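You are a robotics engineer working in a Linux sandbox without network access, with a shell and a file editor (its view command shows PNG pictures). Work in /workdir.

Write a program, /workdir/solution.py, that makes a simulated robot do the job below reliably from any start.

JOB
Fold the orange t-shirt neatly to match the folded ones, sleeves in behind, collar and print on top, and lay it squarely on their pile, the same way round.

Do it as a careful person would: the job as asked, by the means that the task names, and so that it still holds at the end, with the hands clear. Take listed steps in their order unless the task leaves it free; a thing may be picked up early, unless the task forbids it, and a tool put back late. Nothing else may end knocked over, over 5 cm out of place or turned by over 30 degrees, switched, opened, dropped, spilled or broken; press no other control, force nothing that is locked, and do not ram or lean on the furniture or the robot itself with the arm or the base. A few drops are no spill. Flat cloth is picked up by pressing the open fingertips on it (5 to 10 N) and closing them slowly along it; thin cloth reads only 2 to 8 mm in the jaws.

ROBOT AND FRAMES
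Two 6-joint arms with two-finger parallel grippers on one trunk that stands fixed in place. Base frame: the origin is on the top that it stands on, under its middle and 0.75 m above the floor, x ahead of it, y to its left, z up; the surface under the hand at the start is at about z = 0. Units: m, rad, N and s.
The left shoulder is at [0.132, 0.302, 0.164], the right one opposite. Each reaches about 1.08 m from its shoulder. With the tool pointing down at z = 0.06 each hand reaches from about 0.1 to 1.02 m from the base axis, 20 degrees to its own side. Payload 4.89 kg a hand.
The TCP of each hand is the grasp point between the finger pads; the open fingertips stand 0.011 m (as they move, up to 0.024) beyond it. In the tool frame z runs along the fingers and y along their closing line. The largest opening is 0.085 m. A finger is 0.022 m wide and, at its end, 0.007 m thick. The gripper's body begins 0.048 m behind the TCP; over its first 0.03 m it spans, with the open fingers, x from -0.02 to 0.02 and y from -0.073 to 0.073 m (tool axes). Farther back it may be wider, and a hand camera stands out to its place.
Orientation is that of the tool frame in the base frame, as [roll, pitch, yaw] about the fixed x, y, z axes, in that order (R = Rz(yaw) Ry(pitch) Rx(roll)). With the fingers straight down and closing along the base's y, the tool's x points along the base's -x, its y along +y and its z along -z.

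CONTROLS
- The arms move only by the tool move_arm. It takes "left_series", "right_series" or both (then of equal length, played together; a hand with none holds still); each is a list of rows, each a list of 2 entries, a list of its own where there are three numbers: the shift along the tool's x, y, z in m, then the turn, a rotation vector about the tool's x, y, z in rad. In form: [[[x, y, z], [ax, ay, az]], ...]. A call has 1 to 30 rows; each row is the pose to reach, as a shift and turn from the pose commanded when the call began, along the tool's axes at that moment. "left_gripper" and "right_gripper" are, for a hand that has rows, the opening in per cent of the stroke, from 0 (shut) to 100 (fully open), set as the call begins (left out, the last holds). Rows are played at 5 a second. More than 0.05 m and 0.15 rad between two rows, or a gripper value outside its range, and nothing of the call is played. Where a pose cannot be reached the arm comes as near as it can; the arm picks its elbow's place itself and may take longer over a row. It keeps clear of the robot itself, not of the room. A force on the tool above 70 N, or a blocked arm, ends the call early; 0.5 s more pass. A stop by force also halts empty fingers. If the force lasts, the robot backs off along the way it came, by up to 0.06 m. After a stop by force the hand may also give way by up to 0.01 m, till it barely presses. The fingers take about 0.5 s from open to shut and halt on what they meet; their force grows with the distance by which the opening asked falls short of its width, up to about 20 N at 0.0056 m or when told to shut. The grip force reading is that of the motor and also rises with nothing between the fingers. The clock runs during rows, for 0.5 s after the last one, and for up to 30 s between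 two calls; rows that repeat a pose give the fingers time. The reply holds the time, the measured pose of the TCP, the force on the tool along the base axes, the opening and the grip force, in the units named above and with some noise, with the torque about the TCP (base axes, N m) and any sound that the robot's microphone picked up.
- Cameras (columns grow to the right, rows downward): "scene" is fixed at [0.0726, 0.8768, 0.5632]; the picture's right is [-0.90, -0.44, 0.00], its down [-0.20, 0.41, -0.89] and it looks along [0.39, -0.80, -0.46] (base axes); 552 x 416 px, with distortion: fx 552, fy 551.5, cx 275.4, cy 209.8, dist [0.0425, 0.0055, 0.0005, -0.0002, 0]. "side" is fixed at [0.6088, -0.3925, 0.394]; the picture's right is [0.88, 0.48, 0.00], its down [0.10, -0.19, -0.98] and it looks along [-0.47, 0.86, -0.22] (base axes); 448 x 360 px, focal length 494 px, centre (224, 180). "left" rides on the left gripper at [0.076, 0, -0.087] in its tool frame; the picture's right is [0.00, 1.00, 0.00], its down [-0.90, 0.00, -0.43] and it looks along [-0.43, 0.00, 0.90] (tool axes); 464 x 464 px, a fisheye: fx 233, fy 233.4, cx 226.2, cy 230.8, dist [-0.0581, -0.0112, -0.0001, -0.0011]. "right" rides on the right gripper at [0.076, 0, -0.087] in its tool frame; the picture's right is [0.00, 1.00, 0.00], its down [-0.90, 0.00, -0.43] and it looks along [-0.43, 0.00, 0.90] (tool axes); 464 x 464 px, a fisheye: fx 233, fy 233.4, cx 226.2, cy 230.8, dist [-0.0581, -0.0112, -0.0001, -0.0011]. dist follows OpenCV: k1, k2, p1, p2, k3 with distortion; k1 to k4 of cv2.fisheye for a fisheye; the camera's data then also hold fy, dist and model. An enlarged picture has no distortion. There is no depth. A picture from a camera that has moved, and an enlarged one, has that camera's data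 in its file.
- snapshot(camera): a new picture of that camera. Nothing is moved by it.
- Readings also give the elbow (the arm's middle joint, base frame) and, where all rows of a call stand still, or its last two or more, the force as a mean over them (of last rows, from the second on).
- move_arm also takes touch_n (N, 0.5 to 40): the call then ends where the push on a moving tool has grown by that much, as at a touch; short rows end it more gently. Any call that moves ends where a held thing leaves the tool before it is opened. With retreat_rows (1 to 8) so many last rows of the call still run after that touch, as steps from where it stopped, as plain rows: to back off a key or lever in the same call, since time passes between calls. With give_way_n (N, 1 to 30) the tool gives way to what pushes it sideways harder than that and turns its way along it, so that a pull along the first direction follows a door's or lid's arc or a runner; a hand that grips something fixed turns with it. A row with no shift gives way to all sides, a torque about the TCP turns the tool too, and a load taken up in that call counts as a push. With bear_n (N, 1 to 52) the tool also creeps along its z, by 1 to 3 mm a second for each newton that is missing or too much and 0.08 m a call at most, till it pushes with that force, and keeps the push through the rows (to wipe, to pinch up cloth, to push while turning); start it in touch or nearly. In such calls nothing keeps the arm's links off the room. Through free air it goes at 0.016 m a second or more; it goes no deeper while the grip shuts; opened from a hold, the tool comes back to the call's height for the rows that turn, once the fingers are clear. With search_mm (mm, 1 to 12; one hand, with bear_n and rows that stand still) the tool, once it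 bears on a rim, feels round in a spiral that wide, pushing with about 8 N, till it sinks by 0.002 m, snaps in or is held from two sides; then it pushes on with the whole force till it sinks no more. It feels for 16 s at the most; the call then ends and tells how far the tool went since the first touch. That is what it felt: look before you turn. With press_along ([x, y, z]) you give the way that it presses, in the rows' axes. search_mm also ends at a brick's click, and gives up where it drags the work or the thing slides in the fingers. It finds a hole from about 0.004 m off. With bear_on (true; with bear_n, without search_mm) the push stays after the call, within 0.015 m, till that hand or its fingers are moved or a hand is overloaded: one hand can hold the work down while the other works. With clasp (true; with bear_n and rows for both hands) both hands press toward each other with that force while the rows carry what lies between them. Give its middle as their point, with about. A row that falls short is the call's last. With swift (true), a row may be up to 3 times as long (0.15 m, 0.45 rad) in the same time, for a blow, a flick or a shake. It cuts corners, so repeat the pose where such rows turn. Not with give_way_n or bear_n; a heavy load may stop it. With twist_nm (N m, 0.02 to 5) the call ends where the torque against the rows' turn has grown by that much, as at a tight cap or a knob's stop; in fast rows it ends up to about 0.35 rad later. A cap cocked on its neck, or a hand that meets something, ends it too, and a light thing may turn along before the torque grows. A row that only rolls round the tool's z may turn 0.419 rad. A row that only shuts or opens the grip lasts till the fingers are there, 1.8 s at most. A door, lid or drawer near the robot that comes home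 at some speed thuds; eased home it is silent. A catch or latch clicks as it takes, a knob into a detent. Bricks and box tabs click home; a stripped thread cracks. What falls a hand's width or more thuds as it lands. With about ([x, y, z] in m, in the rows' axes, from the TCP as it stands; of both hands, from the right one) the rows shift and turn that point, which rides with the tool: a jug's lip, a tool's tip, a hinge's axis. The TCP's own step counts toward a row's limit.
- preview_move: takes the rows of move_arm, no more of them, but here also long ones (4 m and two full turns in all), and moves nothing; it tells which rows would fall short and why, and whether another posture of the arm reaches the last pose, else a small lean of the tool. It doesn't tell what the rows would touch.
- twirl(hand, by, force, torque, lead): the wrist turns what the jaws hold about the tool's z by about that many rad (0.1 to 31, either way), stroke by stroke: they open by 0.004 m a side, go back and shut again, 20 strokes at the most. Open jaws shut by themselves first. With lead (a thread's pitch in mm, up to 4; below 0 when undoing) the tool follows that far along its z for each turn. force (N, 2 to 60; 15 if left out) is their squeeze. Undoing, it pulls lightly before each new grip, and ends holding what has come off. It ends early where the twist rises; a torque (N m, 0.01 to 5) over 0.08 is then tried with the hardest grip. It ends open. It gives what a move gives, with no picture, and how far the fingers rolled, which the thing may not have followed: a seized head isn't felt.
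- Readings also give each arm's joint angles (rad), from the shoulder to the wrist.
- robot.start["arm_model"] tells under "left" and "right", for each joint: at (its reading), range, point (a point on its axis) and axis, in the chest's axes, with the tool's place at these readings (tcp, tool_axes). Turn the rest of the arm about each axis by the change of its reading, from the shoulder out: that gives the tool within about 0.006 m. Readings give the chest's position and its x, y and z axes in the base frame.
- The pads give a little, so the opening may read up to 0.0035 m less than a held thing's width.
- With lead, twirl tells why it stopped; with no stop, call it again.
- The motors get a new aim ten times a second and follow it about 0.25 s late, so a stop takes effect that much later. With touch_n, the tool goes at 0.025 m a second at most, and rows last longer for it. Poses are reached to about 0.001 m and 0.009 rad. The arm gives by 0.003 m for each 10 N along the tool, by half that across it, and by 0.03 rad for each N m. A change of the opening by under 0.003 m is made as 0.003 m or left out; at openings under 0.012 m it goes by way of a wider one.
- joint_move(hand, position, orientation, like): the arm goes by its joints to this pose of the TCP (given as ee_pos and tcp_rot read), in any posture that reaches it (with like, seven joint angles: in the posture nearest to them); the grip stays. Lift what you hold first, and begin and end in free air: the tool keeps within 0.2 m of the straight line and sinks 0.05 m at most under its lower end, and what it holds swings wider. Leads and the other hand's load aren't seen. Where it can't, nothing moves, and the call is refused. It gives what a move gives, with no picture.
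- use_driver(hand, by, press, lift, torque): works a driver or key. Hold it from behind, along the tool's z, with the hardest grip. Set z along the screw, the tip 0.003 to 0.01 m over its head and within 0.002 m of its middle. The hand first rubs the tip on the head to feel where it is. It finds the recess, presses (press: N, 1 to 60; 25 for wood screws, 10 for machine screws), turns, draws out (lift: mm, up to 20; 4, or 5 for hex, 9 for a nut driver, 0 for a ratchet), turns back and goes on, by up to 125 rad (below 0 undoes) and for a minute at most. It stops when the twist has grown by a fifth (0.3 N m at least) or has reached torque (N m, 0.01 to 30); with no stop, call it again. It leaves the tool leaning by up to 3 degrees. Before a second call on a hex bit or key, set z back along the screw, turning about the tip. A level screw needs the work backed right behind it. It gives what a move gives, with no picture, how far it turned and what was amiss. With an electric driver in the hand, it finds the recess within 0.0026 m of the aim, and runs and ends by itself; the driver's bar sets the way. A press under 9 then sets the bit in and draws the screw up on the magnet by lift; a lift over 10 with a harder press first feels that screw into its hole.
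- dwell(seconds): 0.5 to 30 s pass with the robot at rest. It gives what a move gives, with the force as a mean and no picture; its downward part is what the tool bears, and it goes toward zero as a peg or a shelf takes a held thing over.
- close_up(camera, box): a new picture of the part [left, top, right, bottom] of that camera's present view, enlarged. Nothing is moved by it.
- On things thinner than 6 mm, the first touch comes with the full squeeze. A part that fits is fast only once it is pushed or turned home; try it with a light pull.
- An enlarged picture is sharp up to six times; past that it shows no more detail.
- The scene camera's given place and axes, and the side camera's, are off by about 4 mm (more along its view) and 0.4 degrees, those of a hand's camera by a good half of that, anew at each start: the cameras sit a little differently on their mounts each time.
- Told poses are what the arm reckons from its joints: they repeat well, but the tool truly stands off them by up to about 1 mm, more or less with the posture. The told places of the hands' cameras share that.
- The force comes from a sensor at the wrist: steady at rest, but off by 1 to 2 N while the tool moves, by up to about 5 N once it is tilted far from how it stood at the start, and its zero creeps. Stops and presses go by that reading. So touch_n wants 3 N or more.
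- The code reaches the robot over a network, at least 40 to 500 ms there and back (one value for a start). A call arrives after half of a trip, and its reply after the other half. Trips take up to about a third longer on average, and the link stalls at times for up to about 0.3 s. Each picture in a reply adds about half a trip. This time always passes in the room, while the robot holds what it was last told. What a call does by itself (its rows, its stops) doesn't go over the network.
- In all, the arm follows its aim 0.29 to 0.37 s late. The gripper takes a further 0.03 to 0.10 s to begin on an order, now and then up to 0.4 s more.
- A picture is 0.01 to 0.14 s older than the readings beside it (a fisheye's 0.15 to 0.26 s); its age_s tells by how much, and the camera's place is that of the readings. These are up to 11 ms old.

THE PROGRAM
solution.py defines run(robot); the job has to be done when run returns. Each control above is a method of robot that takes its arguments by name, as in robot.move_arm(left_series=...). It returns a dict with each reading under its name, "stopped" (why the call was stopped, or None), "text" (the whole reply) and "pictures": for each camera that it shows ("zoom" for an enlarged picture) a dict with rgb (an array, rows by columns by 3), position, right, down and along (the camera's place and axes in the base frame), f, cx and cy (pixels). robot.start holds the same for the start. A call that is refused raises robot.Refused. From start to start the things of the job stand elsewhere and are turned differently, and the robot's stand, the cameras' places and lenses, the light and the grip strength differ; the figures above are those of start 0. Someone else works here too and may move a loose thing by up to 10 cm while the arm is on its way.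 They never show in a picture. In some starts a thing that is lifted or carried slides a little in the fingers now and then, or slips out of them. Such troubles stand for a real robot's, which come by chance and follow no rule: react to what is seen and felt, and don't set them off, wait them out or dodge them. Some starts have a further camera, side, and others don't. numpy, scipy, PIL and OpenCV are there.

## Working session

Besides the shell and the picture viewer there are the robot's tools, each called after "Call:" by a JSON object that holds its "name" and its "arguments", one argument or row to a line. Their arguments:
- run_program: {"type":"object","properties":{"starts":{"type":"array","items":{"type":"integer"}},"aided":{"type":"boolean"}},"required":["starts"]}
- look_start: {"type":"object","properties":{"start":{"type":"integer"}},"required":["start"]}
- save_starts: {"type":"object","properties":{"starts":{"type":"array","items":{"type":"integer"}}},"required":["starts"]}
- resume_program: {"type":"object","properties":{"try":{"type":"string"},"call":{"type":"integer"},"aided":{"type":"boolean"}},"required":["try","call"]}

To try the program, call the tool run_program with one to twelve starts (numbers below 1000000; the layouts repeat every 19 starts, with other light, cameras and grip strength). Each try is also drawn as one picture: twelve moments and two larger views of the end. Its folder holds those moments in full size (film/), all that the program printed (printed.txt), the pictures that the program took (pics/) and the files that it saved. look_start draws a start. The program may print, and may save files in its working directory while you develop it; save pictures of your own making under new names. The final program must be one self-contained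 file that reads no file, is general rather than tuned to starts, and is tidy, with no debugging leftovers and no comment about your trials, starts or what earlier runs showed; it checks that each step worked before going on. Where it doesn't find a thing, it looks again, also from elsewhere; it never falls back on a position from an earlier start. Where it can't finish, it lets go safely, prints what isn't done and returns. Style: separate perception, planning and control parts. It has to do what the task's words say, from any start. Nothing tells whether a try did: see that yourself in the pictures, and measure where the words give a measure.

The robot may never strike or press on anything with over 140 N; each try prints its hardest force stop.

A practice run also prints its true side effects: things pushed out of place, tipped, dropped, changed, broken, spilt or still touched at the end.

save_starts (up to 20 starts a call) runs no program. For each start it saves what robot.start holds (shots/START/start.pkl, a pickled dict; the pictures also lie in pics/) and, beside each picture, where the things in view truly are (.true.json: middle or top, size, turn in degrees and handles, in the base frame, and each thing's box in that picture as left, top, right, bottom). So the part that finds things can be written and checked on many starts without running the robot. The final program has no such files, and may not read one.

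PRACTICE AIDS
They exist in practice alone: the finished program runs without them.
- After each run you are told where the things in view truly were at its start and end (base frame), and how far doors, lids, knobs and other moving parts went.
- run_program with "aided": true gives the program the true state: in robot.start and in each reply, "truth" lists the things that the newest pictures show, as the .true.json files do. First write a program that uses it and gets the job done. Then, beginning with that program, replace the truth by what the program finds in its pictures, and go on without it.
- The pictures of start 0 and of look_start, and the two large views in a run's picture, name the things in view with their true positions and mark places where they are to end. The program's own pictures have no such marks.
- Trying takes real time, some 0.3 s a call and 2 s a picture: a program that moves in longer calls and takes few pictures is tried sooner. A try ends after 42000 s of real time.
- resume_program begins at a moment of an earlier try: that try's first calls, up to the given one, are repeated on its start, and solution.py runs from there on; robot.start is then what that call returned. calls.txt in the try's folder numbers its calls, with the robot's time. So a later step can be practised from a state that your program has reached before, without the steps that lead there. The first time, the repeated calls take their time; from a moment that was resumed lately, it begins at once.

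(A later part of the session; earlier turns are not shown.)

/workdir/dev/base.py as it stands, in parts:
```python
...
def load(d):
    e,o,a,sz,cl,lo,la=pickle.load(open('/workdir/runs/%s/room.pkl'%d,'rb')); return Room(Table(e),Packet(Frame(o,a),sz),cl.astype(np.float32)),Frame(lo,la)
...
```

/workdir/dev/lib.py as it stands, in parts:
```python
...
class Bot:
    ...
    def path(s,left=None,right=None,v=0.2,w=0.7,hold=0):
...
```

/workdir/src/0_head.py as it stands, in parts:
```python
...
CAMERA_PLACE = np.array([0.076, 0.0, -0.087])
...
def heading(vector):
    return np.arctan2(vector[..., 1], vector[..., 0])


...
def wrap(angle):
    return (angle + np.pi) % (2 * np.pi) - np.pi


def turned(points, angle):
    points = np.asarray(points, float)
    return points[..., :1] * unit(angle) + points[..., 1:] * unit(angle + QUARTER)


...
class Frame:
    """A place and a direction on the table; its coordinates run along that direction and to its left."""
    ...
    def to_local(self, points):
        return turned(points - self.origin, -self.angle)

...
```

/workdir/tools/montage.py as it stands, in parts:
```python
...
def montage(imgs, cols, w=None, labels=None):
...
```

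```bash
cd /workdir; sed -n 112,150p src/3_control.py; cat dev/wrap.py; cat dev/x121.py; cat dev/x101.py; cat dev/base.py; ls tools; ls runs | tail -50; nproc; free -g
```

```text
        return [hand for hand in hands if EMPTY < self.opening(hand) < 0.03]

    def grasp(self, poses, opening, grip):
        """Takes the cloth at these poses, a heap as it stands and flat cloth by pinching."""
        empty = poses
        for attempt, enough in enumerate((WELL_FILLED, WELL_FILLED, EMPTY)):
            if attempt:
                self.follow(raised(empty, 0.02), opening)
            if grip is Grip.CLUTCH and attempt < 2:
                self.follow(raised(empty, -0.035 * attempt))
                self.hold(empty, 0.0)
            else:
                self.pinch(empty, min(opening, 0.05), PINCH_FORCE + 2 * attempt, grip is Grip.FEEL)
            empty = {hand: pose for hand, pose in poses.items() if self.opening(hand) < enough}
            if not empty:
                return
        self.hold(poses, opening)
        self.follow(raised(poses, 0.09))
        raise Missed("the fingers came up empty")

    def convey(self, paths, all_hands=False):
        """Carries the cloth along these paths for as long as one hand has it, or all hands where that is asked.
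        Returns whether every hand has kept it."""
        rest, kept = self.follow(paths), True
        while rest is not None:
            if all_hands or not self.holding(paths):
                return False
            rest, kept = self.follow(rest), False
        return kept and len(self.holding(paths)) == len(paths)

    def stretch(self, paths, table):
        """Lifts the cloth and draws the hands apart till it is taut. Returns the rest of the paths for that width."""
        apart = length((paths["left"] - paths["right"])[:, :2])
        top, widest = np.argmax(paths["left"][:, 2]), np.argmax(apart > apart.max() - 1e-6)
        if self.convey(part(paths, slice(top + 1))) and widest > top:
            self.follow(part(paths, slice(top + 1, widest + 1)), touch_n=TAUT_FORCE)
        taut = length((self.poses["left"] - self.poses["right"])[:2])
        return narrowed(part(paths, slice(max(top, widest), None)), max(taut - 0.02, 0.16), table)



# ---- development wrapper ----
import os as _os, sys as _sys, time as _time, pickle as _pickle, traceback as _tb, functools as _ft
_log=None; _n=[0]; _truth=[None]; _marks=[]; _imgs=[]; _job=[None]; _t=[0.0]
def _p(*a): print(*a,file=_log,flush=True)
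def _r(x,n=3): return np.round(np.asarray(x,float),n).tolist()
class _Proxy:
    def __init__(s,r): s._r=r; s.start=r.start; s.Refused=r.Refused
    def __getattr__(s,name):
        f=getattr(s._r,name)
        def g(**k):
            t=_time.time(); _n[0]+=1
            try: r=f(**k)
            except Exception as e: _p('#%d REFUSED'%_n[0],name,e); raise
            if r.get('truth') is not None: _truth[0]=r['truth']
            if 't' in r: _t[0]=r['t']
            if name=='move_arm':
                hs=[h for h in HANDS if h+'_series' in k]
                extra=[l[:260] for l in r['text'].split('\n') if not l.startswith(('t:','left_','right_','chest')) and 'joints allow' not in l and not l.startswith(('stops so far','hardest press')) and l!=r['stopped']]
                _p('  #%d t=%.1f (%.0fs) n=%d'%(_n[0],r['t'],_time.time()-t,len(k[hs[0]+'_series'])),*['%s=%s'%(a,v if isinstance(v,bool) else round(v,1)) for a,v in k.items() if 'series' not in a and a!='right_gripper' or a=='right_gripper' and len(hs)==1],
                   *['%s %s o=%.4f F=%s'%(h[0],_r(r[h+'_ee_pos']),r[h+'_opening'],r[h+'_force']) for h in hs],'STOP '+r['stopped'][:110] if r['stopped'] else '',*['NOTE '+e for e in extra if e.strip()])
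            return r
        return g
def _tr():
    for t in _truth[0] or []:
        if t['name']=='orange t-shirt': _p('TRUTH c',t['centre'],'own',t.get('own_corners'),'neck',t.get('neck'),'open',t.get('lies_open'),'top',t.get('top_z'))
        elif 'folded' in t['name']: _p('PILE',{k:v for k,v in t.items() if k in('centre','top_z','turn','neck','corners')})
def _px(p): return tuple(int(round(v)) for v in (np.asarray(p)-MAP_CORNER)/CELL)
def _save():
    if not _imgs: return
    im,c,label,k=_imgs[-1]; im=im.transpose(1,0,2)[::-1,::-1]; x,y=_px(c); R,C=MAP_CELLS-1-x,MAP_CELLS-1-y; r=160
    im=np.pad(im,((r,r),(r,r),(0,0)))[R:R+2*r,C:C+2*r].copy(); cv2.putText(im,'%s #%d'%(label,k),(3,14),0,0.5,(0,255,255),1)
    cv2.imwrite('v%02d.png'%len(_imgs),im)
def _mark(P,col,rad=1):
    if _imgs:
        for p in np.atleast_2d(P): cv2.circle(_imgs[-1][0],_px(p),rad,col,-1)
        _save()
def _wrap(owner,name,after=None,before=None):
    f=getattr(owner,name) if not isinstance(owner,dict) else owner[name]
    @_ft.wraps(f)
    def g(*a,**k):
        if before: before(*a,**k)
        t=_time.process_time()
        try: r=f(*a,**k)
        except Trouble as e: _p('TROUBLE in',name,':',e); raise
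        if after: after(r,_time.process_time()-t,*a,**k)
        return r
    if isinstance(owner,dict): owner[name]=g
    else: setattr(owner,name,g)
_G=globals(); _views={}
def _after_cloths(r,dt,view,*a,**k):
    for c in r: _views[id(c)]=view
    while len(_views)>5: _views.pop(next(iter(_views)))
def _after_find(c,dt,*a,**k):
    v=_views[id(c)]; im=v.rgb[:,:,::-1].astype(np.uint8).copy(); im[~v.seen]=im[~v.seen]//2+np.uint8([60,0,0])
    for p in c.outline[::3]: im[_px(p)[::-1]]=(0,255,0)
    _imgs.append((im,c.centre,_os.getcwd().split('start')[-1],_n[0])); _save()
    _p('FOUND v%02d #%d c=%s area=%.3f span=%.3f unseen=%.2f white=%d'%(len(_imgs),_n[0],_r(c.centre),c.area,c.span,c.unseen,len(c.white))); _tr()
    j=_job[0]
    if j.room is not None: _pickle.dump((j.table.edges,j.room.pile.frame.origin,j.room.pile.frame.angle,j.room.pile.size,np.minimum(j.room.clutter,9).astype(np.float16),j.lane.origin,j.lane.angle),open('room.pkl','wb'))
def _after_fit(r,dt,cloth,guess=None,folded=()):
    _p('FIT',folded,_r(r[0].origin),round(np.degrees(r[0].angle),1),'misfit %.3f'%r[1])
    if r[1]<0.05: _mark(r[0].to_base(shirt_outline(folded)),(255,255,0),0)
def _after_packet(r,dt,*a,**k):
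    _p('PACKET',r and (_r(r.frame.origin),round(float(np.degrees(r.frame.angle)),1),_r(r.size)))
    if r: _mark(r.corners(),(255,255,0),2)
def _after_carry(r,dt,*a):
    move,c=r; _p('STEP',getattr(move,'name','?'),'after #%d t=%.0f'%(_n[0],_t[0]))
    _p('CARRY cost %.1f gap %.3f cpu %.1f'%(c.cost,c.gap,dt),*['%s %s yaw %.0f lean %s'%(h[0],_r(p[1,:2]),np.degrees(p[1,3]),_r(p[1,4:],2)) for h,p in c.paths.items()])
    for h,p in c.paths.items(): _mark(p[1,:2],(255,0,255) if h=='left' else (255,0,0),3)
_wrap(_G,'find_cloths',_after_cloths); _wrap(Job,'find',_after_find); _wrap(_G,'fit_shirt',_after_fit); _wrap(_G,'fit_packet',_after_packet); _wrap(_G,'plan_carry',_after_carry)
_wrap(_G,'find_table',lambda r,dt,*a:_p('TABLE',['%.0f:%.3f%s'%(np.degrees(heading(n)),d,'w'*w) for n,d,w in r.edges]))
_wrap(_G,'plan_lane',lambda r,dt,*a:_p('LANE',_r(r.origin),round(np.degrees(r.angle))))
_wrap(_G,'plan_view',lambda r,dt,*a:_p('  view',r[0],_r(r[1][r[0]],2),'cpu %.1f'%dt))
_wrap(_G,'plan_transit',lambda r,dt,*a:dt>0.3 and _p('  transit cpu %.1f'%dt))
_wrap(_G,'has_moved',lambda r,dt,*a:r and _p('MOVED?'))
for _name in ('plan_draw_out','plan_corner_lift','plan_hem_lift','plan_side_fold','plan_half_fold','plan_tow','plan_smoothing','plan_centring','plan_tuck'):
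    _wrap(_G,_name,after=(lambda nm:lambda r,*a,**k:setattr(r,'name',nm))(_name))
_wrap(_G,'worst_overhang',lambda r,dt,c,pile:_p('OVER %.3f side %d at'%(r[0],r[2]),_r(pile.frame.to_local(r[1]))))
_wrap(_G,'top_offset',lambda r,dt,*a:_p('TOPOFF %.3f'%r))
_wrap(_G,'by_its_collar',lambda r,dt,*a:_p('ONPILE',_r(_job[0].room.pile.frame.to_local(r.frame.origin))))
def _after_tail(r,dt,view,table,pile):
    s='TAIL %.3f'%r
    for t in _truth[0] or []:
        if t['name']=='orange t-shirt' and t.get('own_corners'):
            own=np.array(t['own_corners']); s+=' true hem %s %s neck %s'%(_r(pile.frame.to_local(own[0,:2])),_r(pile.frame.to_local(own[1,:2])),_r(pile.frame.to_local(np.array(t['neck'][:2]))))
    _p(s)
_wrap(_G,'tail_offset',_after_tail)
_wrap(_G,'steered',lambda r,dt,hand,path,shift,*a:_p('STEER %.3f turn %.0f aside %.3f'%(shift,np.degrees(r[0,3]-path[0,3]),length(r[0,:2]-path[0,:2]))))
_wrap(_G,'collar_end',lambda r,dt,*a:_p('COLLAR %.3f'%r))
_wrap(_G,'plan_retreat',lambda *a:_p('RETREAT'))
for _name in('grasp','travel','convey'): _wrap(Arms,_name)
_init=Job.__init__
def _newinit(s,r): _init(s,r); _job[0]=s
Job.__init__=_newinit
def _restore(job,path):
    e,o,a,sz,cl,lo,la=_pickle.load(open(path,'rb')); job.table=Table(e); job.room=Room(job.table,Packet(Frame(o,a),sz),cl.astype(np.float32)); job.lane=Frame(lo,la)
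_run=run
def run(robot):
    global _log
    _log=open('log.txt','w'); t=_time.time(); _p(_time.ctime())
    try: (_G.get('_resume') or _run)(_Proxy(robot))
    except Exception: _p(_tb.format_exc()); print('CRASH')
    _p('CALLS',_n[0]); print('%.0f s real, t=%.0f'%(_time.time()-t,_t[0]))
import glob as _glob
def _layout_room():
    s=int(_os.getcwd().split('start')[-1].split('_')[0].split('/')[0])%19
    return [p for p in sorted(_glob.glob('/workdir/runs/0*_start*/room.pkl')) if int(p.split('start')[1].split('/')[0].split('_')[0])%19==s and '018'<=p.split('/')[-2][:3]<'046'][-1]
_top_offset=top_offset
def top_offset(stack,pile):
    o=_top_offset(stack,pile); t=[t for t in _truth[0] or [] if t['name']=='orange t-shirt']
    print('OFFSET %.3f'%o+(' neck %s centre %s top %.3f'%(_r(pile.frame.to_local(np.array(t[0]['neck'][:2]))),_r(pile.frame.to_local(np.array(t[0]['centre'][:2]))),t[0]['top_z']) if t else '')); return o
def _resume(robot):
    job=Job(robot); _restore(job,_layout_room()); pile=job.room.pile; tidy=job.tidy
    job.tidy=lambda move:job.find_stack(pile) if move.grip is Grip.SMOOTH else tidy(move)
    job.square_up(); top_offset(job.shirt,pile)
import glob as _glob
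def _layout_room():
    s=int(_os.getcwd().split('start')[-1].split('_')[0].split('/')[0])%19
    return [p for p in sorted(_glob.glob('/workdir/runs/0*_start*/room.pkl')) if int(p.split('start')[1].split('/')[0].split('_')[0])%19==s and '018'<=p.split('/')[-2][:3]<'046'][-1]
def _resume(robot):
    job=Job(robot); _restore(job,_layout_room()); lane=job.lane
    job.find_shirt(lane.to_base([*grid((-0.02, 0.15, 0.32), (-0.23, 0.23)), (0.46, -0.15), (0.46, 0.15)]))
    job.stack(job.spread_and_fold()); job.square_up()
import sys,pickle,re,time,glob,os
sys.path.insert(0,'/workdir/tools')
for _f in sorted(glob.glob('/workdir/src/[0-3]_*.py')): exec(open(_f).read())
from montage import montage
np.set_printoptions(precision=3,suppress=True,linewidth=170)
def load(d):
    e,o,a,sz,cl,lo,la=pickle.load(open('/workdir/runs/%s/room.pkl'%d,'rb')); return Room(Table(e),Packet(Frame(o,a),sz),cl.astype(np.float32)),Frame(lo,la)
RUN={}
for _d in sorted(glob.glob('/workdir/runs/0*_start*/room.pkl')):
    _d=_d.split('/')[-2]
    if _d[:3]>='018': RUN[int(_d.split('start')[1])%19]=_d
def room_of(i):
    e,o,a,sz,cl,hc=pickle.load(open('/workdir/dev/rooms.pkl','rb'))[i]; return Room(Table(e),Packet(Frame(o,a),sz),distance_from(cl))
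poses={'left':np.array([0.36,0.36,0.42,0,0,0]),'right':np.array([0.3,0.04,0.42,0,0,0])}
def why(c,table,lim=0.018):
    B={h:arm_balls(h,p) for h,p in c.paths.items()}; out=[]
    for h,(b,sl) in B.items():
        arm=b[:,ARM_BALLS]; R=BALL_RADII[ARM_BALLS]
        for n,g in (('post',post_gap(arm)-BERTH_RADII[ARM_BALLS]),('win',table.window_gap(arm)-R),('slack',sl[:,None]),('own',ball_gap(b[:,WRIST_BALLS],BERTH_RADII[WRIST_BALLS]+0.007,b[:,NEAR_BALLS],BERTH_RADII[NEAR_BALLS])[:,None])):
            k,j=np.unravel_index(g.argmin(),g.shape)
            if g.min()<lim: out.append('%s %s %.3f k%d/%d b%d'%(h[0],n,g.min(),k,len(g),j+7))
    if len(B)==2:
        d=length(B['left'][0][:,:,None]-B['right'][0][:,None])-BERTH_RADII[:,None]-BERTH_RADII
        if d.min()<lim: out.append('apart %.3f k%d b%d b%d'%(d.min(),*np.unravel_index(d.argmin(),d.shape)))
    return out
def packets(d):
    return [(lambda v:Packet(Frame(np.array(v[0]),np.radians(v[1])),np.array(v[2])))(eval(l[7:])) for l in open('/workdir/runs/%s/log.txt'%d) if l.startswith('PACKET (')]
def truths(d):
    return [dict(c=np.array(eval(m[1])),own=np.array(eval(m[2])),neck=np.array(eval(m[3])),top=float(m[5])) for m in re.finditer(r'TRUTH c (\[.*?\]) own (\[\[.*?\]\]) neck (\[.*?\]) open (\S+) top (\S+)',open('/workdir/runs/%s/log.txt'%d).read())]
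import json, top as _top
def picture(png):
    j=json.load(open(png[:-4]+'.json')); j['rgb']=cv2.imread(png)[:,:,::-1]; return j
FAR=[np.full((len(BALL_RADII),3),9.0)]*2
def view_of(png,level):
    j=picture(png); v=View(j,FAR,level)
    R=np.array([j['right'],j['down'],j['along']]).T@np.array([(0,1,0),(-0.903,0,-0.43),(-0.43,0,0.903)]); tcp=np.array(j['position'])-R@CAMERA_PLACE
    g=np.zeros((len(BALL_RADII),3))+9; g[-len(GRIPPER):]=tcp+(GRIPPER[:,:3]+0.05*np.outer(GRIPPER[:,3],(0,1,0)))@R.T
    return View(j,[g,FAR[0]],level)
def cloth_of(d,f,level,without=True):
    room,lane=load(d); v=view_of(f['png'],level); cs=find_cloths(v,room.table,room.pile if without else None)
    return (min(cs,key=lambda c:length(c.centre-f['c'])) if cs else None),v,room,lane
__pycache__
ba.py
big.py
calls.py
cam.py
cleanseq.py
exp.sh
fin.py
frames.py
hem.py
judge.py
last
lg.sh
montage.py
pick.py
score.py
seq.py
sheet.py
slides.py
steps.sh
top.py
tow.py
watch.py
xs.py
049_start1008
050_start1005
051_start1014
052_start1014
053_start1014
054_start1014
055_start1005
056_start1024
056_start1025
056_start1026
056_start1027
056_start1028
056_start1029
056_start1030
056_start1031
056_start1032
056_start1033
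056_start1034
056_start1035
057_start1034
058_start1034
059_start1034
060_start1034
061_start1008
062_start1008
063_start1034
064_start1036
064_start1037
064_start1038
064_start1039
064_start1040
064_start1041
064_start1042
064_start1043
064_start1044
064_start1045
064_start1046
064_start1047
065_start1048
065_start1049
065_start1050
065_start1051
065_start1052
065_start1053
065_start1054
065_start1055
065_start1056
065_start1057
065_start1058
065_start1059
2
               total        used        free      shared  buff/cache   available
Mem:               3           0           3           0           0           3
Swap:              0           0           0
```

```bash
cd /workdir; cat runs/065_start1050/calls.txt | tail -45; ls runs/065_start1050 runs/065_start1050/pics | head -100; cat tools/slides.py; cat tools/judge.py; cat tools/top.py; cat tools/montage.py
```

```text
57 142.0 s move_arm
58 144.9 s move_arm
59 144.9 s snapshot
60 150.4 s move_arm
61 150.4 s snapshot
62 152.1 s move_arm
63 153.0 s move_arm
64 154.6 s move_arm
65 158.9 s move_arm
66 160.4 s move_arm
67 162.0 s move_arm
68 164.9 s move_arm
69 164.9 s snapshot
70 169.0 s move_arm
71 169.0 s snapshot
72 174.7 s move_arm
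73 174.7 s snapshot
74 176.3 s move_arm
75 177.9 s move_arm
76 184.7 s move_arm
77 186.2 s move_arm
78 186.2 s snapshot
79 188.1 s move_arm
80 188.1 s snapshot
81 189.9 s move_arm
82 191.3 s move_arm
83 192.6 s move_arm
84 195.5 s move_arm
85 195.5 s snapshot
86 204.4 s move_arm
87 206.3 s move_arm
88 208.7 s move_arm
89 210.4 s move_arm
90 212.7 s move_arm
91 214.4 s move_arm
92 216.8 s move_arm
93 218.7 s move_arm
94 221.0 s move_arm
95 222.2 s move_arm
96 224.2 s move_arm
97 224.3 s snapshot
98 228.2 s move_arm
99 230.9 s move_arm
100 233.0 s move_arm
101 233.0 s snapshot
runs/065_start1050:
calls.txt
film
film.png
pics
printed.txt
solution.py

runs/065_start1050/pics:
000_left.json
000_left.png
000_right.json
000_right.png
000_scene.json
000_scene.png
000_side.json
000_side.png
002_left.json
002_left.png
003_right.json
003_right.png
005_right.json
005_right.png
008_left.json
008_left.png
010_right.json
010_right.png
013_right.json
013_right.png
022_right.json
022_right.png
025_right.json
025_right.png
037_left.json
037_left.png
040_right.json
040_right.png
051_left.json
051_left.png
053_left.json
053_left.png
062_left.json
062_left.png
064_left.json
064_left.png
074_left.json
074_left.png
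076_right.json
076_right.png
086_right.json
086_right.png
088_right.json
088_right.png
091_left.json
091_left.png
097_left.json
097_left.png
099_left.json
099_left.png
105_right.json
105_right.png
119_left.json
119_left.png
124_left.json
124_left.png
# slides.py px cols runs... : every picture of these resumed runs in the pile's frame -> viz/a.png
exec(open('/workdir/dev/base.py').read())
w,cols=int(sys.argv[1]),int(sys.argv[2]); ims=[]; BOX=np.array([0.229,0.189]); HALF=0.15
ENDS={l.split()[0]:np.array(l.split()[1:],float) for f in glob.glob('/workdir/dev/ends/*.txt') for l in open(f)}
for d in sys.argv[3:]:
    s=d.split('start')[1]; v=ENDS[s]; F=Frame(v[:2],np.radians(v[2]+90)); row=[]
    for png in sorted(glob.glob('/workdir/runs/%s/pics/*.png'%d)):
        n=os.path.basename(png)
        if n.startswith('000') or json.load(open(png[:-4]+'.json'))['position'][2]<0.3: continue
        im=_top.top(png,F.origin,HALF,0.055,w,F.angle); h=BOX/2*w/HALF/2
        cv2.rectangle(im,(int(w/2-h[1]),int(w/2-h[0])),(int(w/2+h[1]),int(w/2+h[0])),(255,255,0),1); cv2.putText(im,d[:3]+' '+s+' '+n[:3],(3,14),0,0.5,(0,255,255),1); row.append(im)
    row=row[-cols:]; ims+=row+[0*row[0]]*(cols-len(row))
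cv2.imwrite('/workdir/viz/a.png',montage(ims,cols,w))
# judge.py batch px : last picture of each run in the frame of the true top shirt of the pile (dev/ends/BATCH.txt: start, pile x y turn, shirt x y, neck x y)
exec(open('/workdir/dev/base.py').read())
b,w=sys.argv[1],int(sys.argv[2]); ims=[]; BOX=np.array([0.229,0.189]); HALF=0.16
for l in open('/workdir/dev/ends/%s.txt'%b):
    s,*v=l.split(); v=np.array(v,float); F=Frame(v[:2],np.radians(v[2]+90)); d='/workdir/runs/%s_start%s'%(b,s)
    png=sorted(glob.glob(d+'/pics/*.png'))[-1]; table=room_of(int(s)%19).table
    c=min(find_cloths(view_of(png,0.05),table),key=lambda c:length(c.centre-F.origin)); O=F.to_local(c.outline)
    lo,hi=O.min(0),O.max(0); body=O[np.abs(O[:,0])<0.085]; L,R=(np.polyfit(*body[sg*body[:,1]>0.05].T,1) for sg in (1,-1))
    stick=max((sg*(body[sg*body[:,1]>0.05,1]-np.polyval(k,body[sg*body[:,1]>0.05,0]))).max() for sg,k in ((1,L),(-1,R)))
    edges=np.array([hi[0]-BOX[0]/2,hi[1]-BOX[1]/2,-lo[0]-BOX[0]/2,-lo[1]-BOX[1]/2]); neck=F.to_local(v[5:7])
    print(s,'L%-2d'%(int(s)%19),'beyond edges collar/left/fold/right',edges,'size diff',hi-lo-BOX,'turn %.0f'%np.degrees((L[0]+R[0])/2),'bulge %.3f'%stick,'centre',F.to_local(v[3:5]),'neck y %.3f (off own middle %.3f)'%(neck[1],neck[1]-np.polyval((L+R)/2,0.08)))
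    im=_top.top(png,F.origin,HALF,0.05,w,F.angle); h=BOX/2*w/HALF/2
    cv2.rectangle(im,(int(w/2-h[1]),int(w/2-h[0])),(int(w/2+h[1]),int(w/2+h[0])),(255,255,0),1); cv2.putText(im,s,(3,14),0,0.5,(0,255,255),1); ims.append(im)
cv2.imwrite('/workdir/viz/a.png',montage(ims,4,w))
# top.py px first last dirs... : high resolution top-down crops of the pictures behind the FOUND lines -> viz/a.png
import sys,re,json,glob,cv2,numpy as np
sys.path.insert(0,'/workdir/tools')
from montage import montage
def top(png,c,half,z,n=420,ang=0.0):
    j=json.load(open(png[:-4]+'.json'))
    im=cv2.imread(png); u=np.linspace(half,-half,n); A,B=np.meshgrid(u,u,indexing='ij')
    X=c[0]+A*np.cos(ang)-B*np.sin(ang); Y=c[1]+A*np.sin(ang)+B*np.cos(ang)
    P=np.dstack([X,Y,np.full_like(X,z)])-np.array(j['position'])
    x,y,zz=P@np.array(j['right']),P@np.array(j['down']),P@np.array(j['along'])
    r=np.hypot(x,y)+1e-9; a=np.arctan2(r,zz); s=a*np.polyval([*j.get('dist',[0,0,0,0])[::-1],1.0],a**2)/r
    if j.get('model')!='fisheye': s=1/zz
    return cv2.remap(im,(j['cx']+j['f']*s*x).astype(np.float32),(j['cy']+j.get('fy',j['f'])*s*y).astype(np.float32),cv2.INTER_CUBIC)
def founds(d):
    L=list(open(d+'/log.txt')); res=[]
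    pics=sorted(p for p in glob.glob(d+'/pics/*.png') if not p.split('/')[-1].startswith('000'))
    snaps=[int(l.split()[0]) for l in open(d+'/calls.txt') if 'snapshot' in l or 'close_up' in l]
    off=0
    m=re.search(r'RESUMED (\d+)',''.join(L))
    if m: off=int(m[1])
    m=re.search(r'CALLS (\d+)',''.join(L))
    if m: off=max(int(l.split()[0]) for l in open(d+'/calls.txt') if l[:1].isdigit())-int(m[1])
    snaps=snaps[len(snaps)-len(pics):]
    for i,l in enumerate(L):
        m=re.match(r'FOUND v(\d+) #(\d+) c=\[(.*?), (.*?)\] area=(\S+) span=(\S+)',l)
        if m and int(m[2])+off in snaps:
            ang=0.0; z=0.005
            for x in L[i+1:i+6]:
                if x.startswith('FOUND'): break
                f=re.match(r'FIT .*\] (\S+) misfit (\S+)',x)
                if f and float(f[2])<0.04: ang=np.radians(float(f[1]))
                f=re.match(r'PACKET \(\[.*?\], (\S+),',x)
                if f: ang=np.radians(float(f[1]))
                f=re.match(r'TRUTH c \[.*?, .*?, (.*?)\]',x)
                if f: z=float(f[1])
            res.append(dict(v=int(m[1]),png=pics[snaps.index(int(m[2])+off)],c=(float(m[3]),float(m[4])),span=float(m[6]),ang=ang,z=z,call=int(m[2])+off))
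    return res
if __name__=='__main__':
    w,a,b=map(int,sys.argv[1:4]); rows=[]
    for d in sys.argv[4:]:
        F=founds(d); F=F[a:b] if b else F[a:]; row=[]
        for f in F:
            im=top(f['png'],f['c'],max(0.16,f['span']/2+0.02),f['z'],w,f['ang'])
            cv2.putText(im,'%s v%d #%d'%(d.split('start')[-1],f['v'],f['call']),(3,14),0,0.5,(0,255,255),1); row.append(im)
        rows.append(row)
    n=max(map(len,rows)); ims=[]
    for r in rows: ims+=r+[np.zeros((w,w,3),np.uint8)]*(n-len(r))
    cv2.imwrite('/workdir/viz/a.png',montage(ims,n,w))
import sys, cv2, numpy as np
def montage(imgs, cols, w=None, labels=None):
    if w is None: w=max(i.shape[1] for i in imgs)
    out=[]
    for k,i in enumerate(imgs):
        s=w/i.shape[1]
        i=cv2.resize(i,(w,int(round(i.shape[0]*s))),interpolation=cv2.INTER_AREA if s<1 else cv2.INTER_CUBIC)
        if i.ndim==2: i=cv2.cvtColor(i,cv2.COLOR_GRAY2BGR)
        if labels is not None:
            cv2.putText(i,str(labels[k]),(3,16),0,0.55,(0,0,0),3); cv2.putText(i,str(labels[k]),(3,16),0,0.55,(0,255,255),1)
        out.append(i)
    h=max(i.shape[0] for i in out)
    rows=(len(out)+cols-1)//cols
    M=np.zeros((rows*h,cols*w,3),np.uint8)
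    for k,i in enumerate(out):
        r,c=divmod(k,cols); M[r*h:r*h+i.shape[0],c*w:(c+1)*w]=i
    return M
if __name__=='__main__':
    out,cols,w=sys.argv[1],int(sys.argv[2]),int(sys.argv[3])
    fs=sys.argv[4:]
    cv2.imwrite(out,montage([cv2.imread(f) for f in fs],cols,w,['/'.join(f.split('/')[-3:]).replace('/pics','').replace('.png','')[-30:] for f in fs]))
```

```bash
cd /workdir; cat runs/065_start1058/calls.txt | tail -45; ls runs/065_start1058/pics runs/065_start1058/film; tail -n 30 dev/ends/*.txt
```

```text
55 147.2 s move_arm
56 148.5 s move_arm
57 151.4 s move_arm
58 151.4 s snapshot
59 159.8 s move_arm
60 159.8 s snapshot
61 161.5 s move_arm
62 163.0 s move_arm
63 167.2 s move_arm
64 168.5 s move_arm
65 169.8 s move_arm
66 172.7 s move_arm
67 172.7 s snapshot
68 176.7 s move_arm
69 176.7 s snapshot
70 182.0 s move_arm
71 182.0 s snapshot
72 183.7 s move_arm
73 185.2 s move_arm
74 191.9 s move_arm
75 192.8 s move_arm
76 192.8 s snapshot
77 194.6 s move_arm
78 194.7 s snapshot
79 196.5 s move_arm
80 198.2 s move_arm
81 199.4 s move_arm
82 202.4 s move_arm
83 202.5 s snapshot
84 209.6 s move_arm
85 211.5 s move_arm
86 214.0 s move_arm
87 215.7 s move_arm
88 217.9 s move_arm
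89 219.6 s move_arm
90 222.3 s move_arm
91 224.2 s move_arm
92 226.4 s move_arm
93 227.5 s move_arm
94 232.5 s move_arm
95 232.6 s snapshot
96 239.4 s move_arm
97 242.1 s move_arm
98 247.5 s move_arm
99 247.5 s snapshot
runs/065_start1058/film:
00_0s.png
01_46s.png
02_65s.png
03_77s.png
04_92s.png
05_112s.png
06_136s.png
07_151s.png
08_169s.png
09_192s.png
10_226s.png
11_248s.png

runs/065_start1058/pics:
000_left.json
000_left.png
000_right.json
000_right.png
000_scene.json
000_scene.png
000_side.json
000_side.png
002_left.json
002_left.png
003_right.json
003_right.png
005_right.json
005_right.png
008_left.json
008_left.png
010_right.json
010_right.png
013_right.json
013_right.png
023_right.json
023_right.png
026_right.json
026_right.png
038_left.json
038_left.png
041_right.json
041_right.png
052_right.json
052_right.png
054_left.json
054_left.png
063_right.json
063_right.png
065_left.json
065_left.png
074_right.json
074_right.png
077_right.json
077_right.png
085_right.json
085_right.png
087_right.json
087_right.png
090_left.json
090_left.png
096_left.json
096_left.png
098_left.json
098_left.png
104_right.json
104_right.png
118_right.json
118_right.png
123_right.json
123_right.png
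==> dev/ends/046.txt <==
1000 0.175 -0.069 -88  0.183 -0.071 0.278 -0.058
1001 0.134 -0.206 -110 0.137 -0.206 0.232 -0.25
1002 -0.235 -0.04 -125 -0.236 -0.034 -0.144 -0.091
1003 -0.198 -0.056 -144 -0.199 -0.049 -0.142 -0.13
1004 0.128 -0.183 -76 0.127 -0.188 0.237 -0.174
1005 -0.269 -0.052 -117 -0.268 -0.049 -0.187 -0.109
1006 -0.211 -0.06 -121 -0.225 -0.055 -0.138 -0.114
1007 0.114 -0.224 -111 0.115 -0.226 0.21 -0.273
1008 -0.261 -0.059 -117 -0.266 -0.063 -0.185 -0.129
1009 -0.232 -0.031 -117 -0.239 -0.025 -0.149 -0.074
1010 -0.223 -0.031 -139 -0.225 -0.022 -0.159 -0.104
1011 -0.239 -0.012 -141 -0.245 -0.009 -0.19 -0.098

==> dev/ends/047.txt <==
1012 0.107 -0.196 -113 0.109 -0.195 0.21 -0.233
1013 -0.24 -0.024 -133 -0.242 -0.025 -0.176 -0.098
1014 -0.287 -0.05 -101 -0.288 -0.056 -0.195 -0.075
1015 -0.206 -0.097 -134 -0.214 -0.099 -0.149 -0.173
1016 -0.215 -0.064 -117 -0.217 -0.071 -0.127 -0.117
1017 -0.207 -0.076 -123 -0.217 -0.067 -0.13 -0.111
1018 -0.237 -0.07 -128 -0.235 -0.065 -0.16 -0.134
1019 0.185 -0.069 -89 0.172 -0.085 0.275 -0.091
1020 0.135 -0.206 -110 0.133 -0.21 0.234 -0.239
1021 -0.235 -0.04 -125 -0.247 -0.03 -0.161 -0.074
1022 -0.21 -0.04 -142 -0.196 -0.045 -0.13 -0.124
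1023 0.128 -0.183 -76 0.119 -0.186 0.222 -0.169

==> dev/ends/056.txt <==
1024 -0.269 -0.053 -117 -0.271 -0.05 -0.182 -0.092
1025 -0.211 -0.06 -121 -0.204 -0.05 -0.11 -0.101
1026 0.11 -0.222 -108 0.117 -0.22 0.218 -0.246
1027 -0.26 -0.06 -117 -0.266 -0.058 -0.173 -0.109
1028 -0.232 -0.031 -117 -0.235 -0.04 -0.152 -0.093
1029 -0.223 -0.031 -139 -0.227 -0.027 -0.157 -0.105
1030 -0.24 -0.012 -141 -0.241 -0.001 -0.172 -0.075
1031 0.108 -0.197 -115 0.105 -0.195 0.201 -0.239
1032 -0.24 -0.024 -133 -0.244 -0.013 -0.171 -0.08
1033 -0.289 -0.05 -101 -0.282 -0.05 -0.182 -0.066
1034 -0.206 -0.097 -133 -0.208 -0.087 -0.118 -0.141
1035 -0.215 -0.064 -117 -0.224 -0.068 -0.132 -0.122

==> dev/ends/064.txt <==
1036 -0.207 -0.076 -123 -0.218 -0.065 -0.121 -0.107
1037 -0.237 -0.07 -128 -0.245 -0.065 -0.179 -0.124
1038 0.185 -0.069 -89 0.183 -0.075 0.287 -0.077
1039 0.135 -0.206 -110 0.138 -0.209 0.234 -0.235
1040 -0.235 -0.04 -125 -0.243 -0.029 -0.163 -0.089
1041 -0.198 -0.056 -144 -0.203 -0.054 -0.13 -0.128
1042 0.127 -0.184 -77 0.126 -0.184 0.225 -0.159
1043 -0.269 -0.053 -117 -0.278 -0.045 -0.191 -0.083
1044 -0.211 -0.06 -121 -0.215 -0.064 -0.128 -0.118
1045 0.114 -0.224 -111 0.107 -0.225 0.21 -0.254
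1046 -0.27 -0.055 -117 -0.264 -0.06 -0.176 -0.105
1047 -0.232 -0.031 -117 -0.246 -0.028 -0.163 -0.075

==> dev/ends/065.txt <==
1049 -0.243 -0.007 -141 -0.239 -0.013 -0.189 -0.096
1050 0.102 -0.192 -110 0.107 -0.197 0.206 -0.231
1051 -0.245 -0.018 -133 -0.242 -0.017 -0.157 -0.087
1052 -0.286 -0.051 -102 -0.291 -0.044 -0.183 -0.064
1053 -0.206 -0.097 -133 -0.208 -0.091 -0.128 -0.15
1054 -0.215 -0.064 -117 -0.218 -0.059 -0.127 -0.099
1055 -0.207 -0.076 -123 -0.22 -0.065 -0.132 -0.114
1056 -0.237 -0.07 -128 -0.242 -0.056 -0.16 -0.124
1057 0.184 -0.069 -89 0.179 -0.075 0.283 -0.073
1058 0.133 -0.205 -109 0.139 -0.205 0.237 -0.245
1059 -0.236 -0.039 -124 -0.242 -0.03 -0.154 -0.073
```

```bash
cd /workdir; R=runs/065_start1050/pics; S=runs/065_start1058/pics; python tools/montage.py viz/a.png 4 464 $R/091_left.png $R/097_left.png $R/099_left.png $R/105_right.png $S/090_left.png $S/096_left.png $S/098_left.png $S/104_right.png; python tools/slides.py 440 3 065_start1050 065_start1058 056_start1026 >/dev/null; cp viz/a.png viz/b.png;  python tools/montage.py viz/a.png 4 464 $R/091_left.png $R/097_left.png $R/099_left.png $R/105_right.png $S/090_left.png $S/096_left.png $S/098_left.png $S/104_right.png
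```

```text
(no output)
```

View /workdir/viz/a.png

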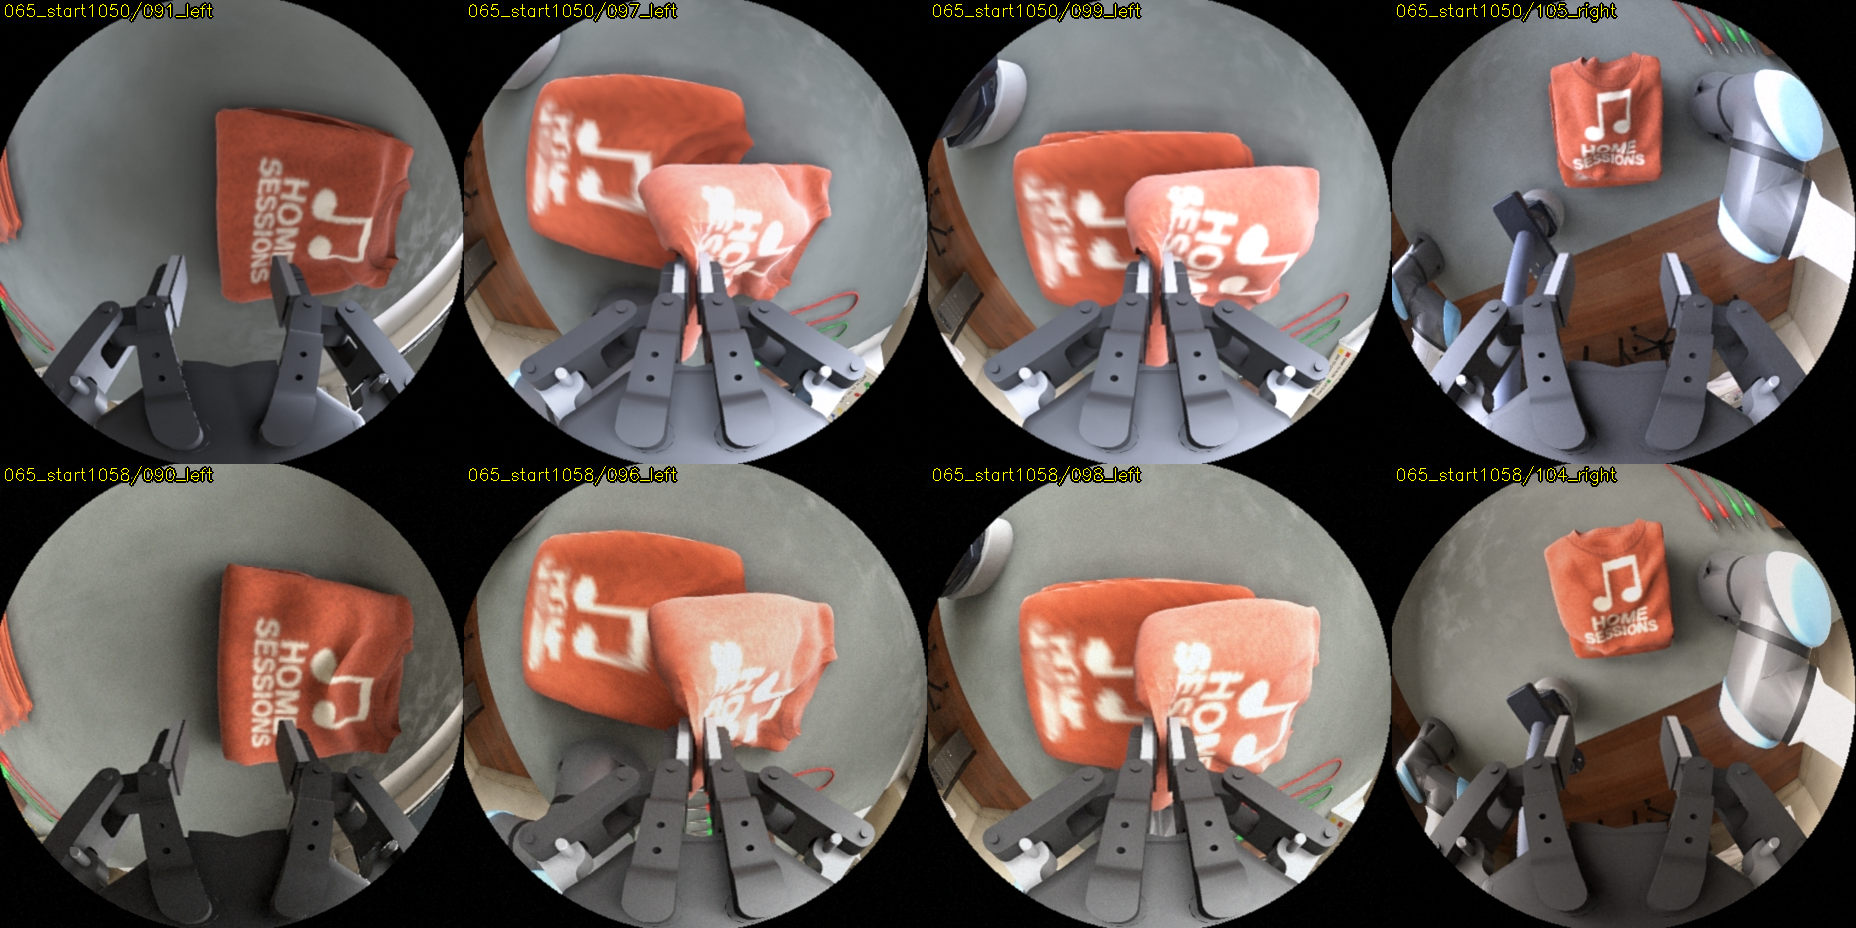

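View /workdir/viz/b.png

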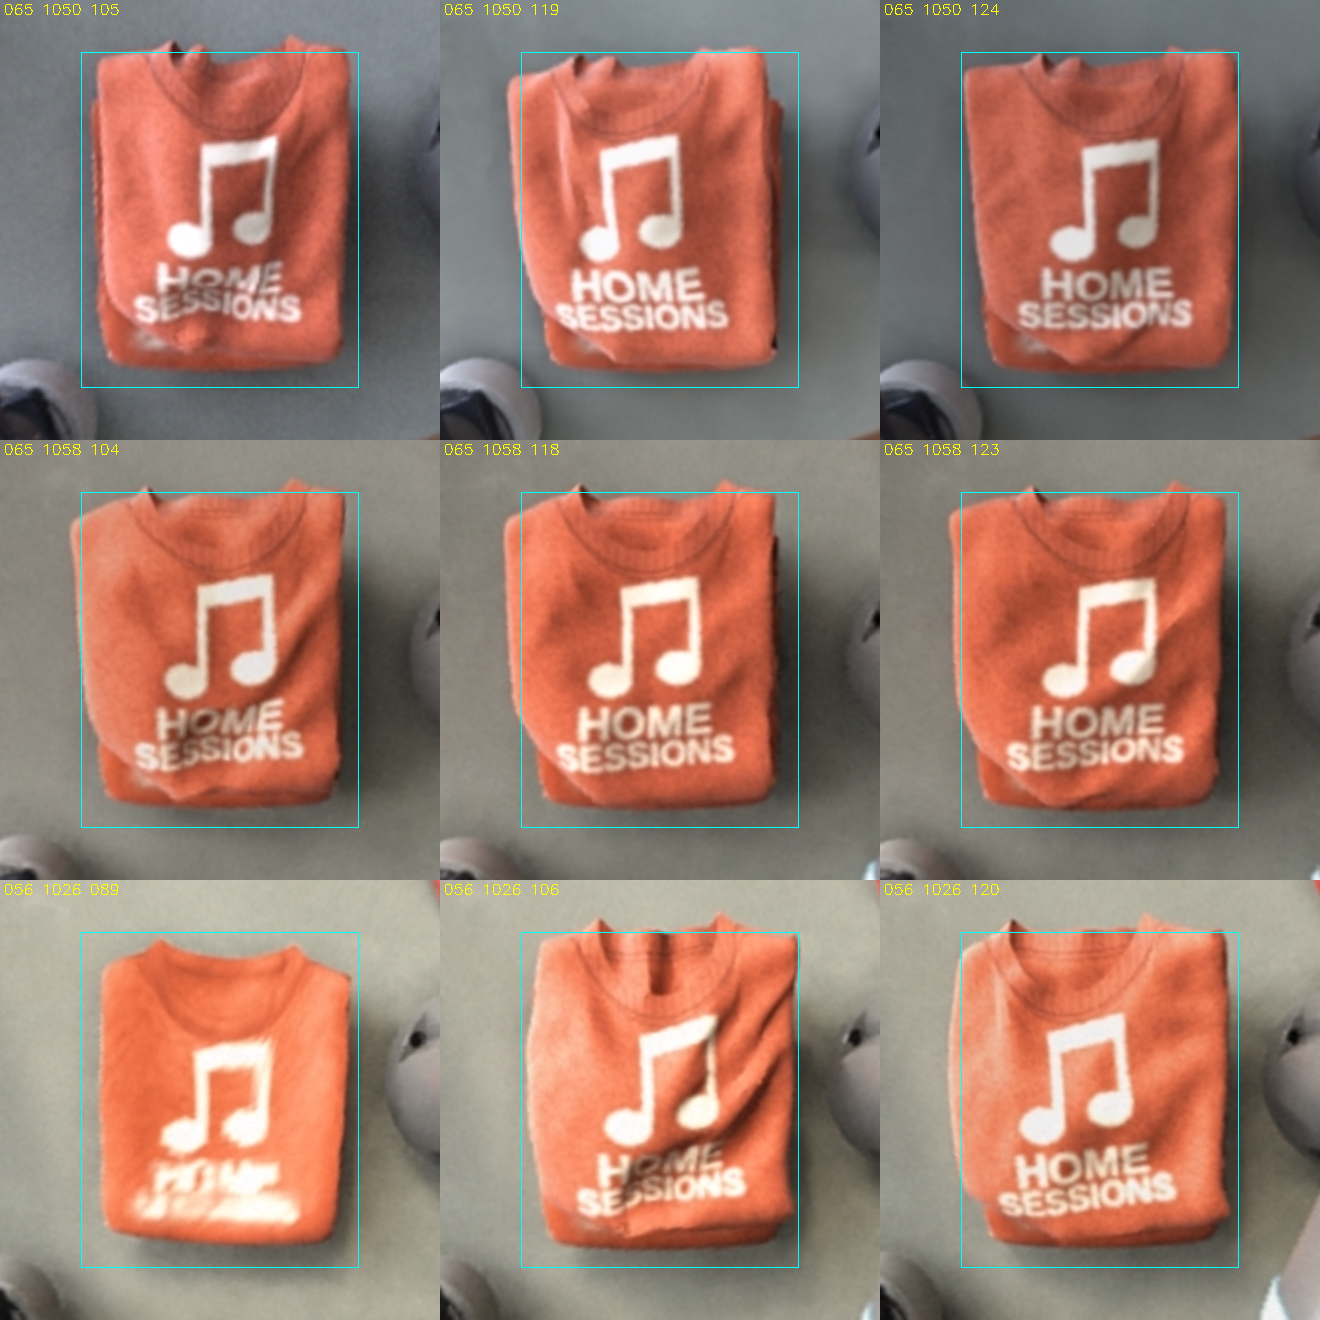

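```bash
cd /workdir; export OMP_NUM_THREADS=1 OPENBLAS_NUM_THREADS=1; cat > dev/t130.py <<'E'
exec(open('/workdir/dev/base.py').read())
ENDS={l.split()[0]:np.array(l.split()[1:],float) for f in glob.glob('/workdir/dev/ends/*.txt') for l in open(f)}
ims=[];labs=[]
for d in sorted(glob.glob('/workdir/runs/0[56][456]_start10*')):
    s=d.split('start')[1]
    if s not in ENDS or d.split('/')[-1][:3] not in('056','064','065'): continue
    v=ENDS[s]; F=Frame(v[:2],np.radians(v[2]+90)); out=[]
    for png in sorted(glob.glob(d+'/pics/*.png')):
        n=os.path.basename(png)
        if n.startswith('000'): continue
        j=json.load(open(png[:-4]+'.json'))
        R=np.array([j['right'],j['down'],j['along']]).T@np.array([(0,1,0),(-0.903,0,-0.43),(-0.43,0,0.903)]); tcp=np.array(j['position'])-R@CAMERA_PLACE
        loc=F.to_local(tcp[:2])
        if tcp[2]<0.17 and abs(loc[0])<0.14 and abs(loc[1])<0.1:
            lean=turned(-R[:2,2],-F.angle); cam=np.degrees(wrap(heading(R[:2,0])-F.angle))
            out.append('%s %s z%.3f lean %s cam %.0f'%(n[:5],loc,tcp[2],np.round(lean,2),cam))
            if int(s)%19 in (0,1,4,5,7,12,13,16) and len(out)==2: ims.append(cv2.imread(png)); labs.append(s)
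    print(s,'L%d'%(int(s)%19),' | '.join(out))
cv2.imwrite('/workdir/viz/a.png',montage(ims,4,400,labs))
E
python dev/t130.py
```

```text
1024 L17 103_r [0.085 0.002] z0.140 lean [-0. -0.] cam -88 | 105_r [0.012 0.003] z0.122 lean [-0.01 -0.1 ] cam -86
1025 L18 101_r [ 0.087 -0.006] z0.144 lean [0.01 0.  ] cam -87 | 103_r [0.014 0.003] z0.128 lean [ 0.01 -0.  ] cam -87
1026 L0 098_l [ 0.077 -0.036] z0.138 lean [ 0. -0.] cam 106 | 100_l [0.018 0.008] z0.121 lean [-0. -0.] cam 94
1027 L1 101_r [0.082 0.   ] z0.139 lean [ 0.01 -0.01] cam -88 | 103_r [ 0.01  -0.003] z0.123 lean [ 0.01 -0.1 ] cam -88
1028 L2 100_r [ 0.085 -0.021] z0.140 lean [ 0.01 -0.01] cam -87 | 102_r [0.015 0.001] z0.125 lean [ 0.11 -0.11] cam -86
1029 L3 114_r [0.076 0.005] z0.139 lean [ 0. -0.] cam -96 | 116_r [0.011 0.006] z0.121 lean [ 0.2  -0.01] cam -90
1030 L4 110_r [0.082 0.006] z0.135 lean [ 0.   -0.01] cam -95 | 112_r [0.016 0.003] z0.122 lean [ 0.19 -0.11] cam -91
1031 L5 100_l [ 0.08  -0.019] z0.139 lean [-0.01 -0.  ] cam 105 | 103_l [0.014 0.015] z0.123 lean [-0.01 -0.01] cam 95
1032 L6 107_r [0.075 0.001] z0.137 lean [-0.01 -0.  ] cam 87 | 109_r [0.007 0.001] z0.118 lean [ 0.08 -0.2 ] cam 91
1033 L7 106_r [ 0.087 -0.015] z0.138 lean [ 0. -0.] cam -97 | 108_r [0.016 0.01 ] z0.122 lean [-0.02 -0.1 ] cam -93
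1034 L8 115_r [ 0.075 -0.011] z0.140 lean [0.01 0.  ] cam -88 | 117_r [0.025 0.018] z0.129 lean [ 0.01 -0.  ] cam -90
1035 L9 139_r [ 0.085 -0.006] z0.139 lean [-0.  0.] cam -86 | 141_r [0.012 0.002] z0.122 lean [-0.01  0.  ] cam -85
1036 L10 109_r [0.08  0.001] z0.139 lean [0. 0.] cam -88 | 111_r [ 0.009 -0.006] z0.120 lean [-0.  0.] cam -90
1037 L11 112_r [0.074 0.01 ] z0.137 lean [-0.01 -0.  ] cam -93 | 114_r [ 0.029 -0.006] z0.126 lean [-0.01  0.  ] cam -93
1038 L12 100_r [0.083 0.003] z0.138 lean [0. 0.] cam 90 | 102_r [ 0.01  -0.002] z0.121 lean [ 0. -0.] cam 92
1039 L13 097_l [ 0.084 -0.016] z0.138 lean [0. 0.] cam 102 | 099_l [0.014 0.006] z0.121 lean [0. 0.] cam 95
1040 L14 106_r [ 0.073 -0.003] z0.138 lean [ 0. -0.] cam -88 | 108_r [ 0.006 -0.005] z0.121 lean [ 0.1  -0.09] cam -87
1041 L15 111_r [ 0.073 -0.001] z0.138 lean [-0.  0.] cam -91 | 113_r [0.031 0.008] z0.128 lean [0. 0.] cam -89
1042 L16 095_l [0.085 0.009] z0.134 lean [ 0. -0.] cam 90 | 097_l [0.015 0.005] z0.123 lean [-0.01  0.  ] cam 91
1043 L17 109_r [0.085 0.006] z0.140 lean [0.01 0.01] cam -88 | 111_r [0.014 0.005] z0.124 lean [ 0.1  -0.08] cam -88
1044 L18 100_r [ 0.087 -0.006] z0.139 lean [ 0.01 -0.  ] cam -86 | 102_r [0.013 0.003] z0.123 lean [ 0.01 -0.  ] cam -86
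1045 L0 099_l [ 0.08  -0.028] z0.140 lean [ 0. -0.] cam 108 | 101_l [ 0.01  -0.002] z0.122 lean [-0.  0.] cam 100
1046 L1 099_r [0.095 0.002] z0.138 lean [-0.01 -0.  ] cam -88 | 102_r [0.022 0.001] z0.121 lean [-0.  -0.1] cam -86
1047 L2 100_r [ 0.079 -0.021] z0.139 lean [ 0.01 -0.01] cam -87 | 102_r [ 0.009 -0.001] z0.123 lean [ 0.11 -0.11] cam -86
1049 L4 107_r [0.089 0.002] z0.133 lean [ 0. -0.] cam -96 | 109_r [ 0.024 -0.002] z0.122 lean [ 0.19 -0.11] cam -89
1050 L5 097_l [ 0.078 -0.034] z0.138 lean [ 0.01 -0.  ] cam 100 | 099_l [0.02  0.014] z0.121 lean [0. 0.] cam 91
1051 L6 174_r [ 0.086 -0.001] z0.136 lean [ 0. -0.] cam -94 | 176_r [ 0.018 -0.003] z0.122 lean [ 0.09 -0.2 ] cam -93
1052 L7 110_r [ 0.083 -0.011] z0.141 lean [ 0.01 -0.  ] cam -96 | 112_r [0.013 0.009] z0.124 lean [-0.01 -0.1 ] cam -93
1053 L8 113_r [ 0.069 -0.02 ] z0.140 lean [-0.01  0.  ] cam -87 | 115_r [0.025 0.026] z0.129 lean [-0.  0.] cam -91
1054 L9 099_r [ 0.084 -0.006] z0.140 lean [0. 0.] cam -86 | 101_r [0.012 0.002] z0.122 lean [ 0. -0.] cam -87
1055 L10 109_r [0.074 0.003] z0.137 lean [-0.01  0.  ] cam -87 | 111_r [ 0.028 -0.003] z0.126 lean [-0.01  0.  ] cam -90
1056 L11 116_r [0.081 0.01 ] z0.136 lean [ 0.01 -0.  ] cam -95 | 118_r [0.008 0.   ] z0.123 lean [ 0.01 -0.11] cam -90
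1057 L12 101_r [0.081 0.002] z0.138 lean [0. 0.] cam 89 | 103_r [ 0.009 -0.001] z0.120 lean [0. 0.] cam 93
1058 L13 096_l [ 0.084 -0.028] z0.140 lean [-0.  0.] cam 104 | 098_l [0.018 0.003] z0.123 lean [ 0. -0.] cam 92
1059 L14 109_r [ 0.072 -0.004] z0.135 lean [ 0.   -0.01] cam -90 | 111_r [ 0.007 -0.005] z0.122 lean [ 0.1 -0.1] cam -91
```

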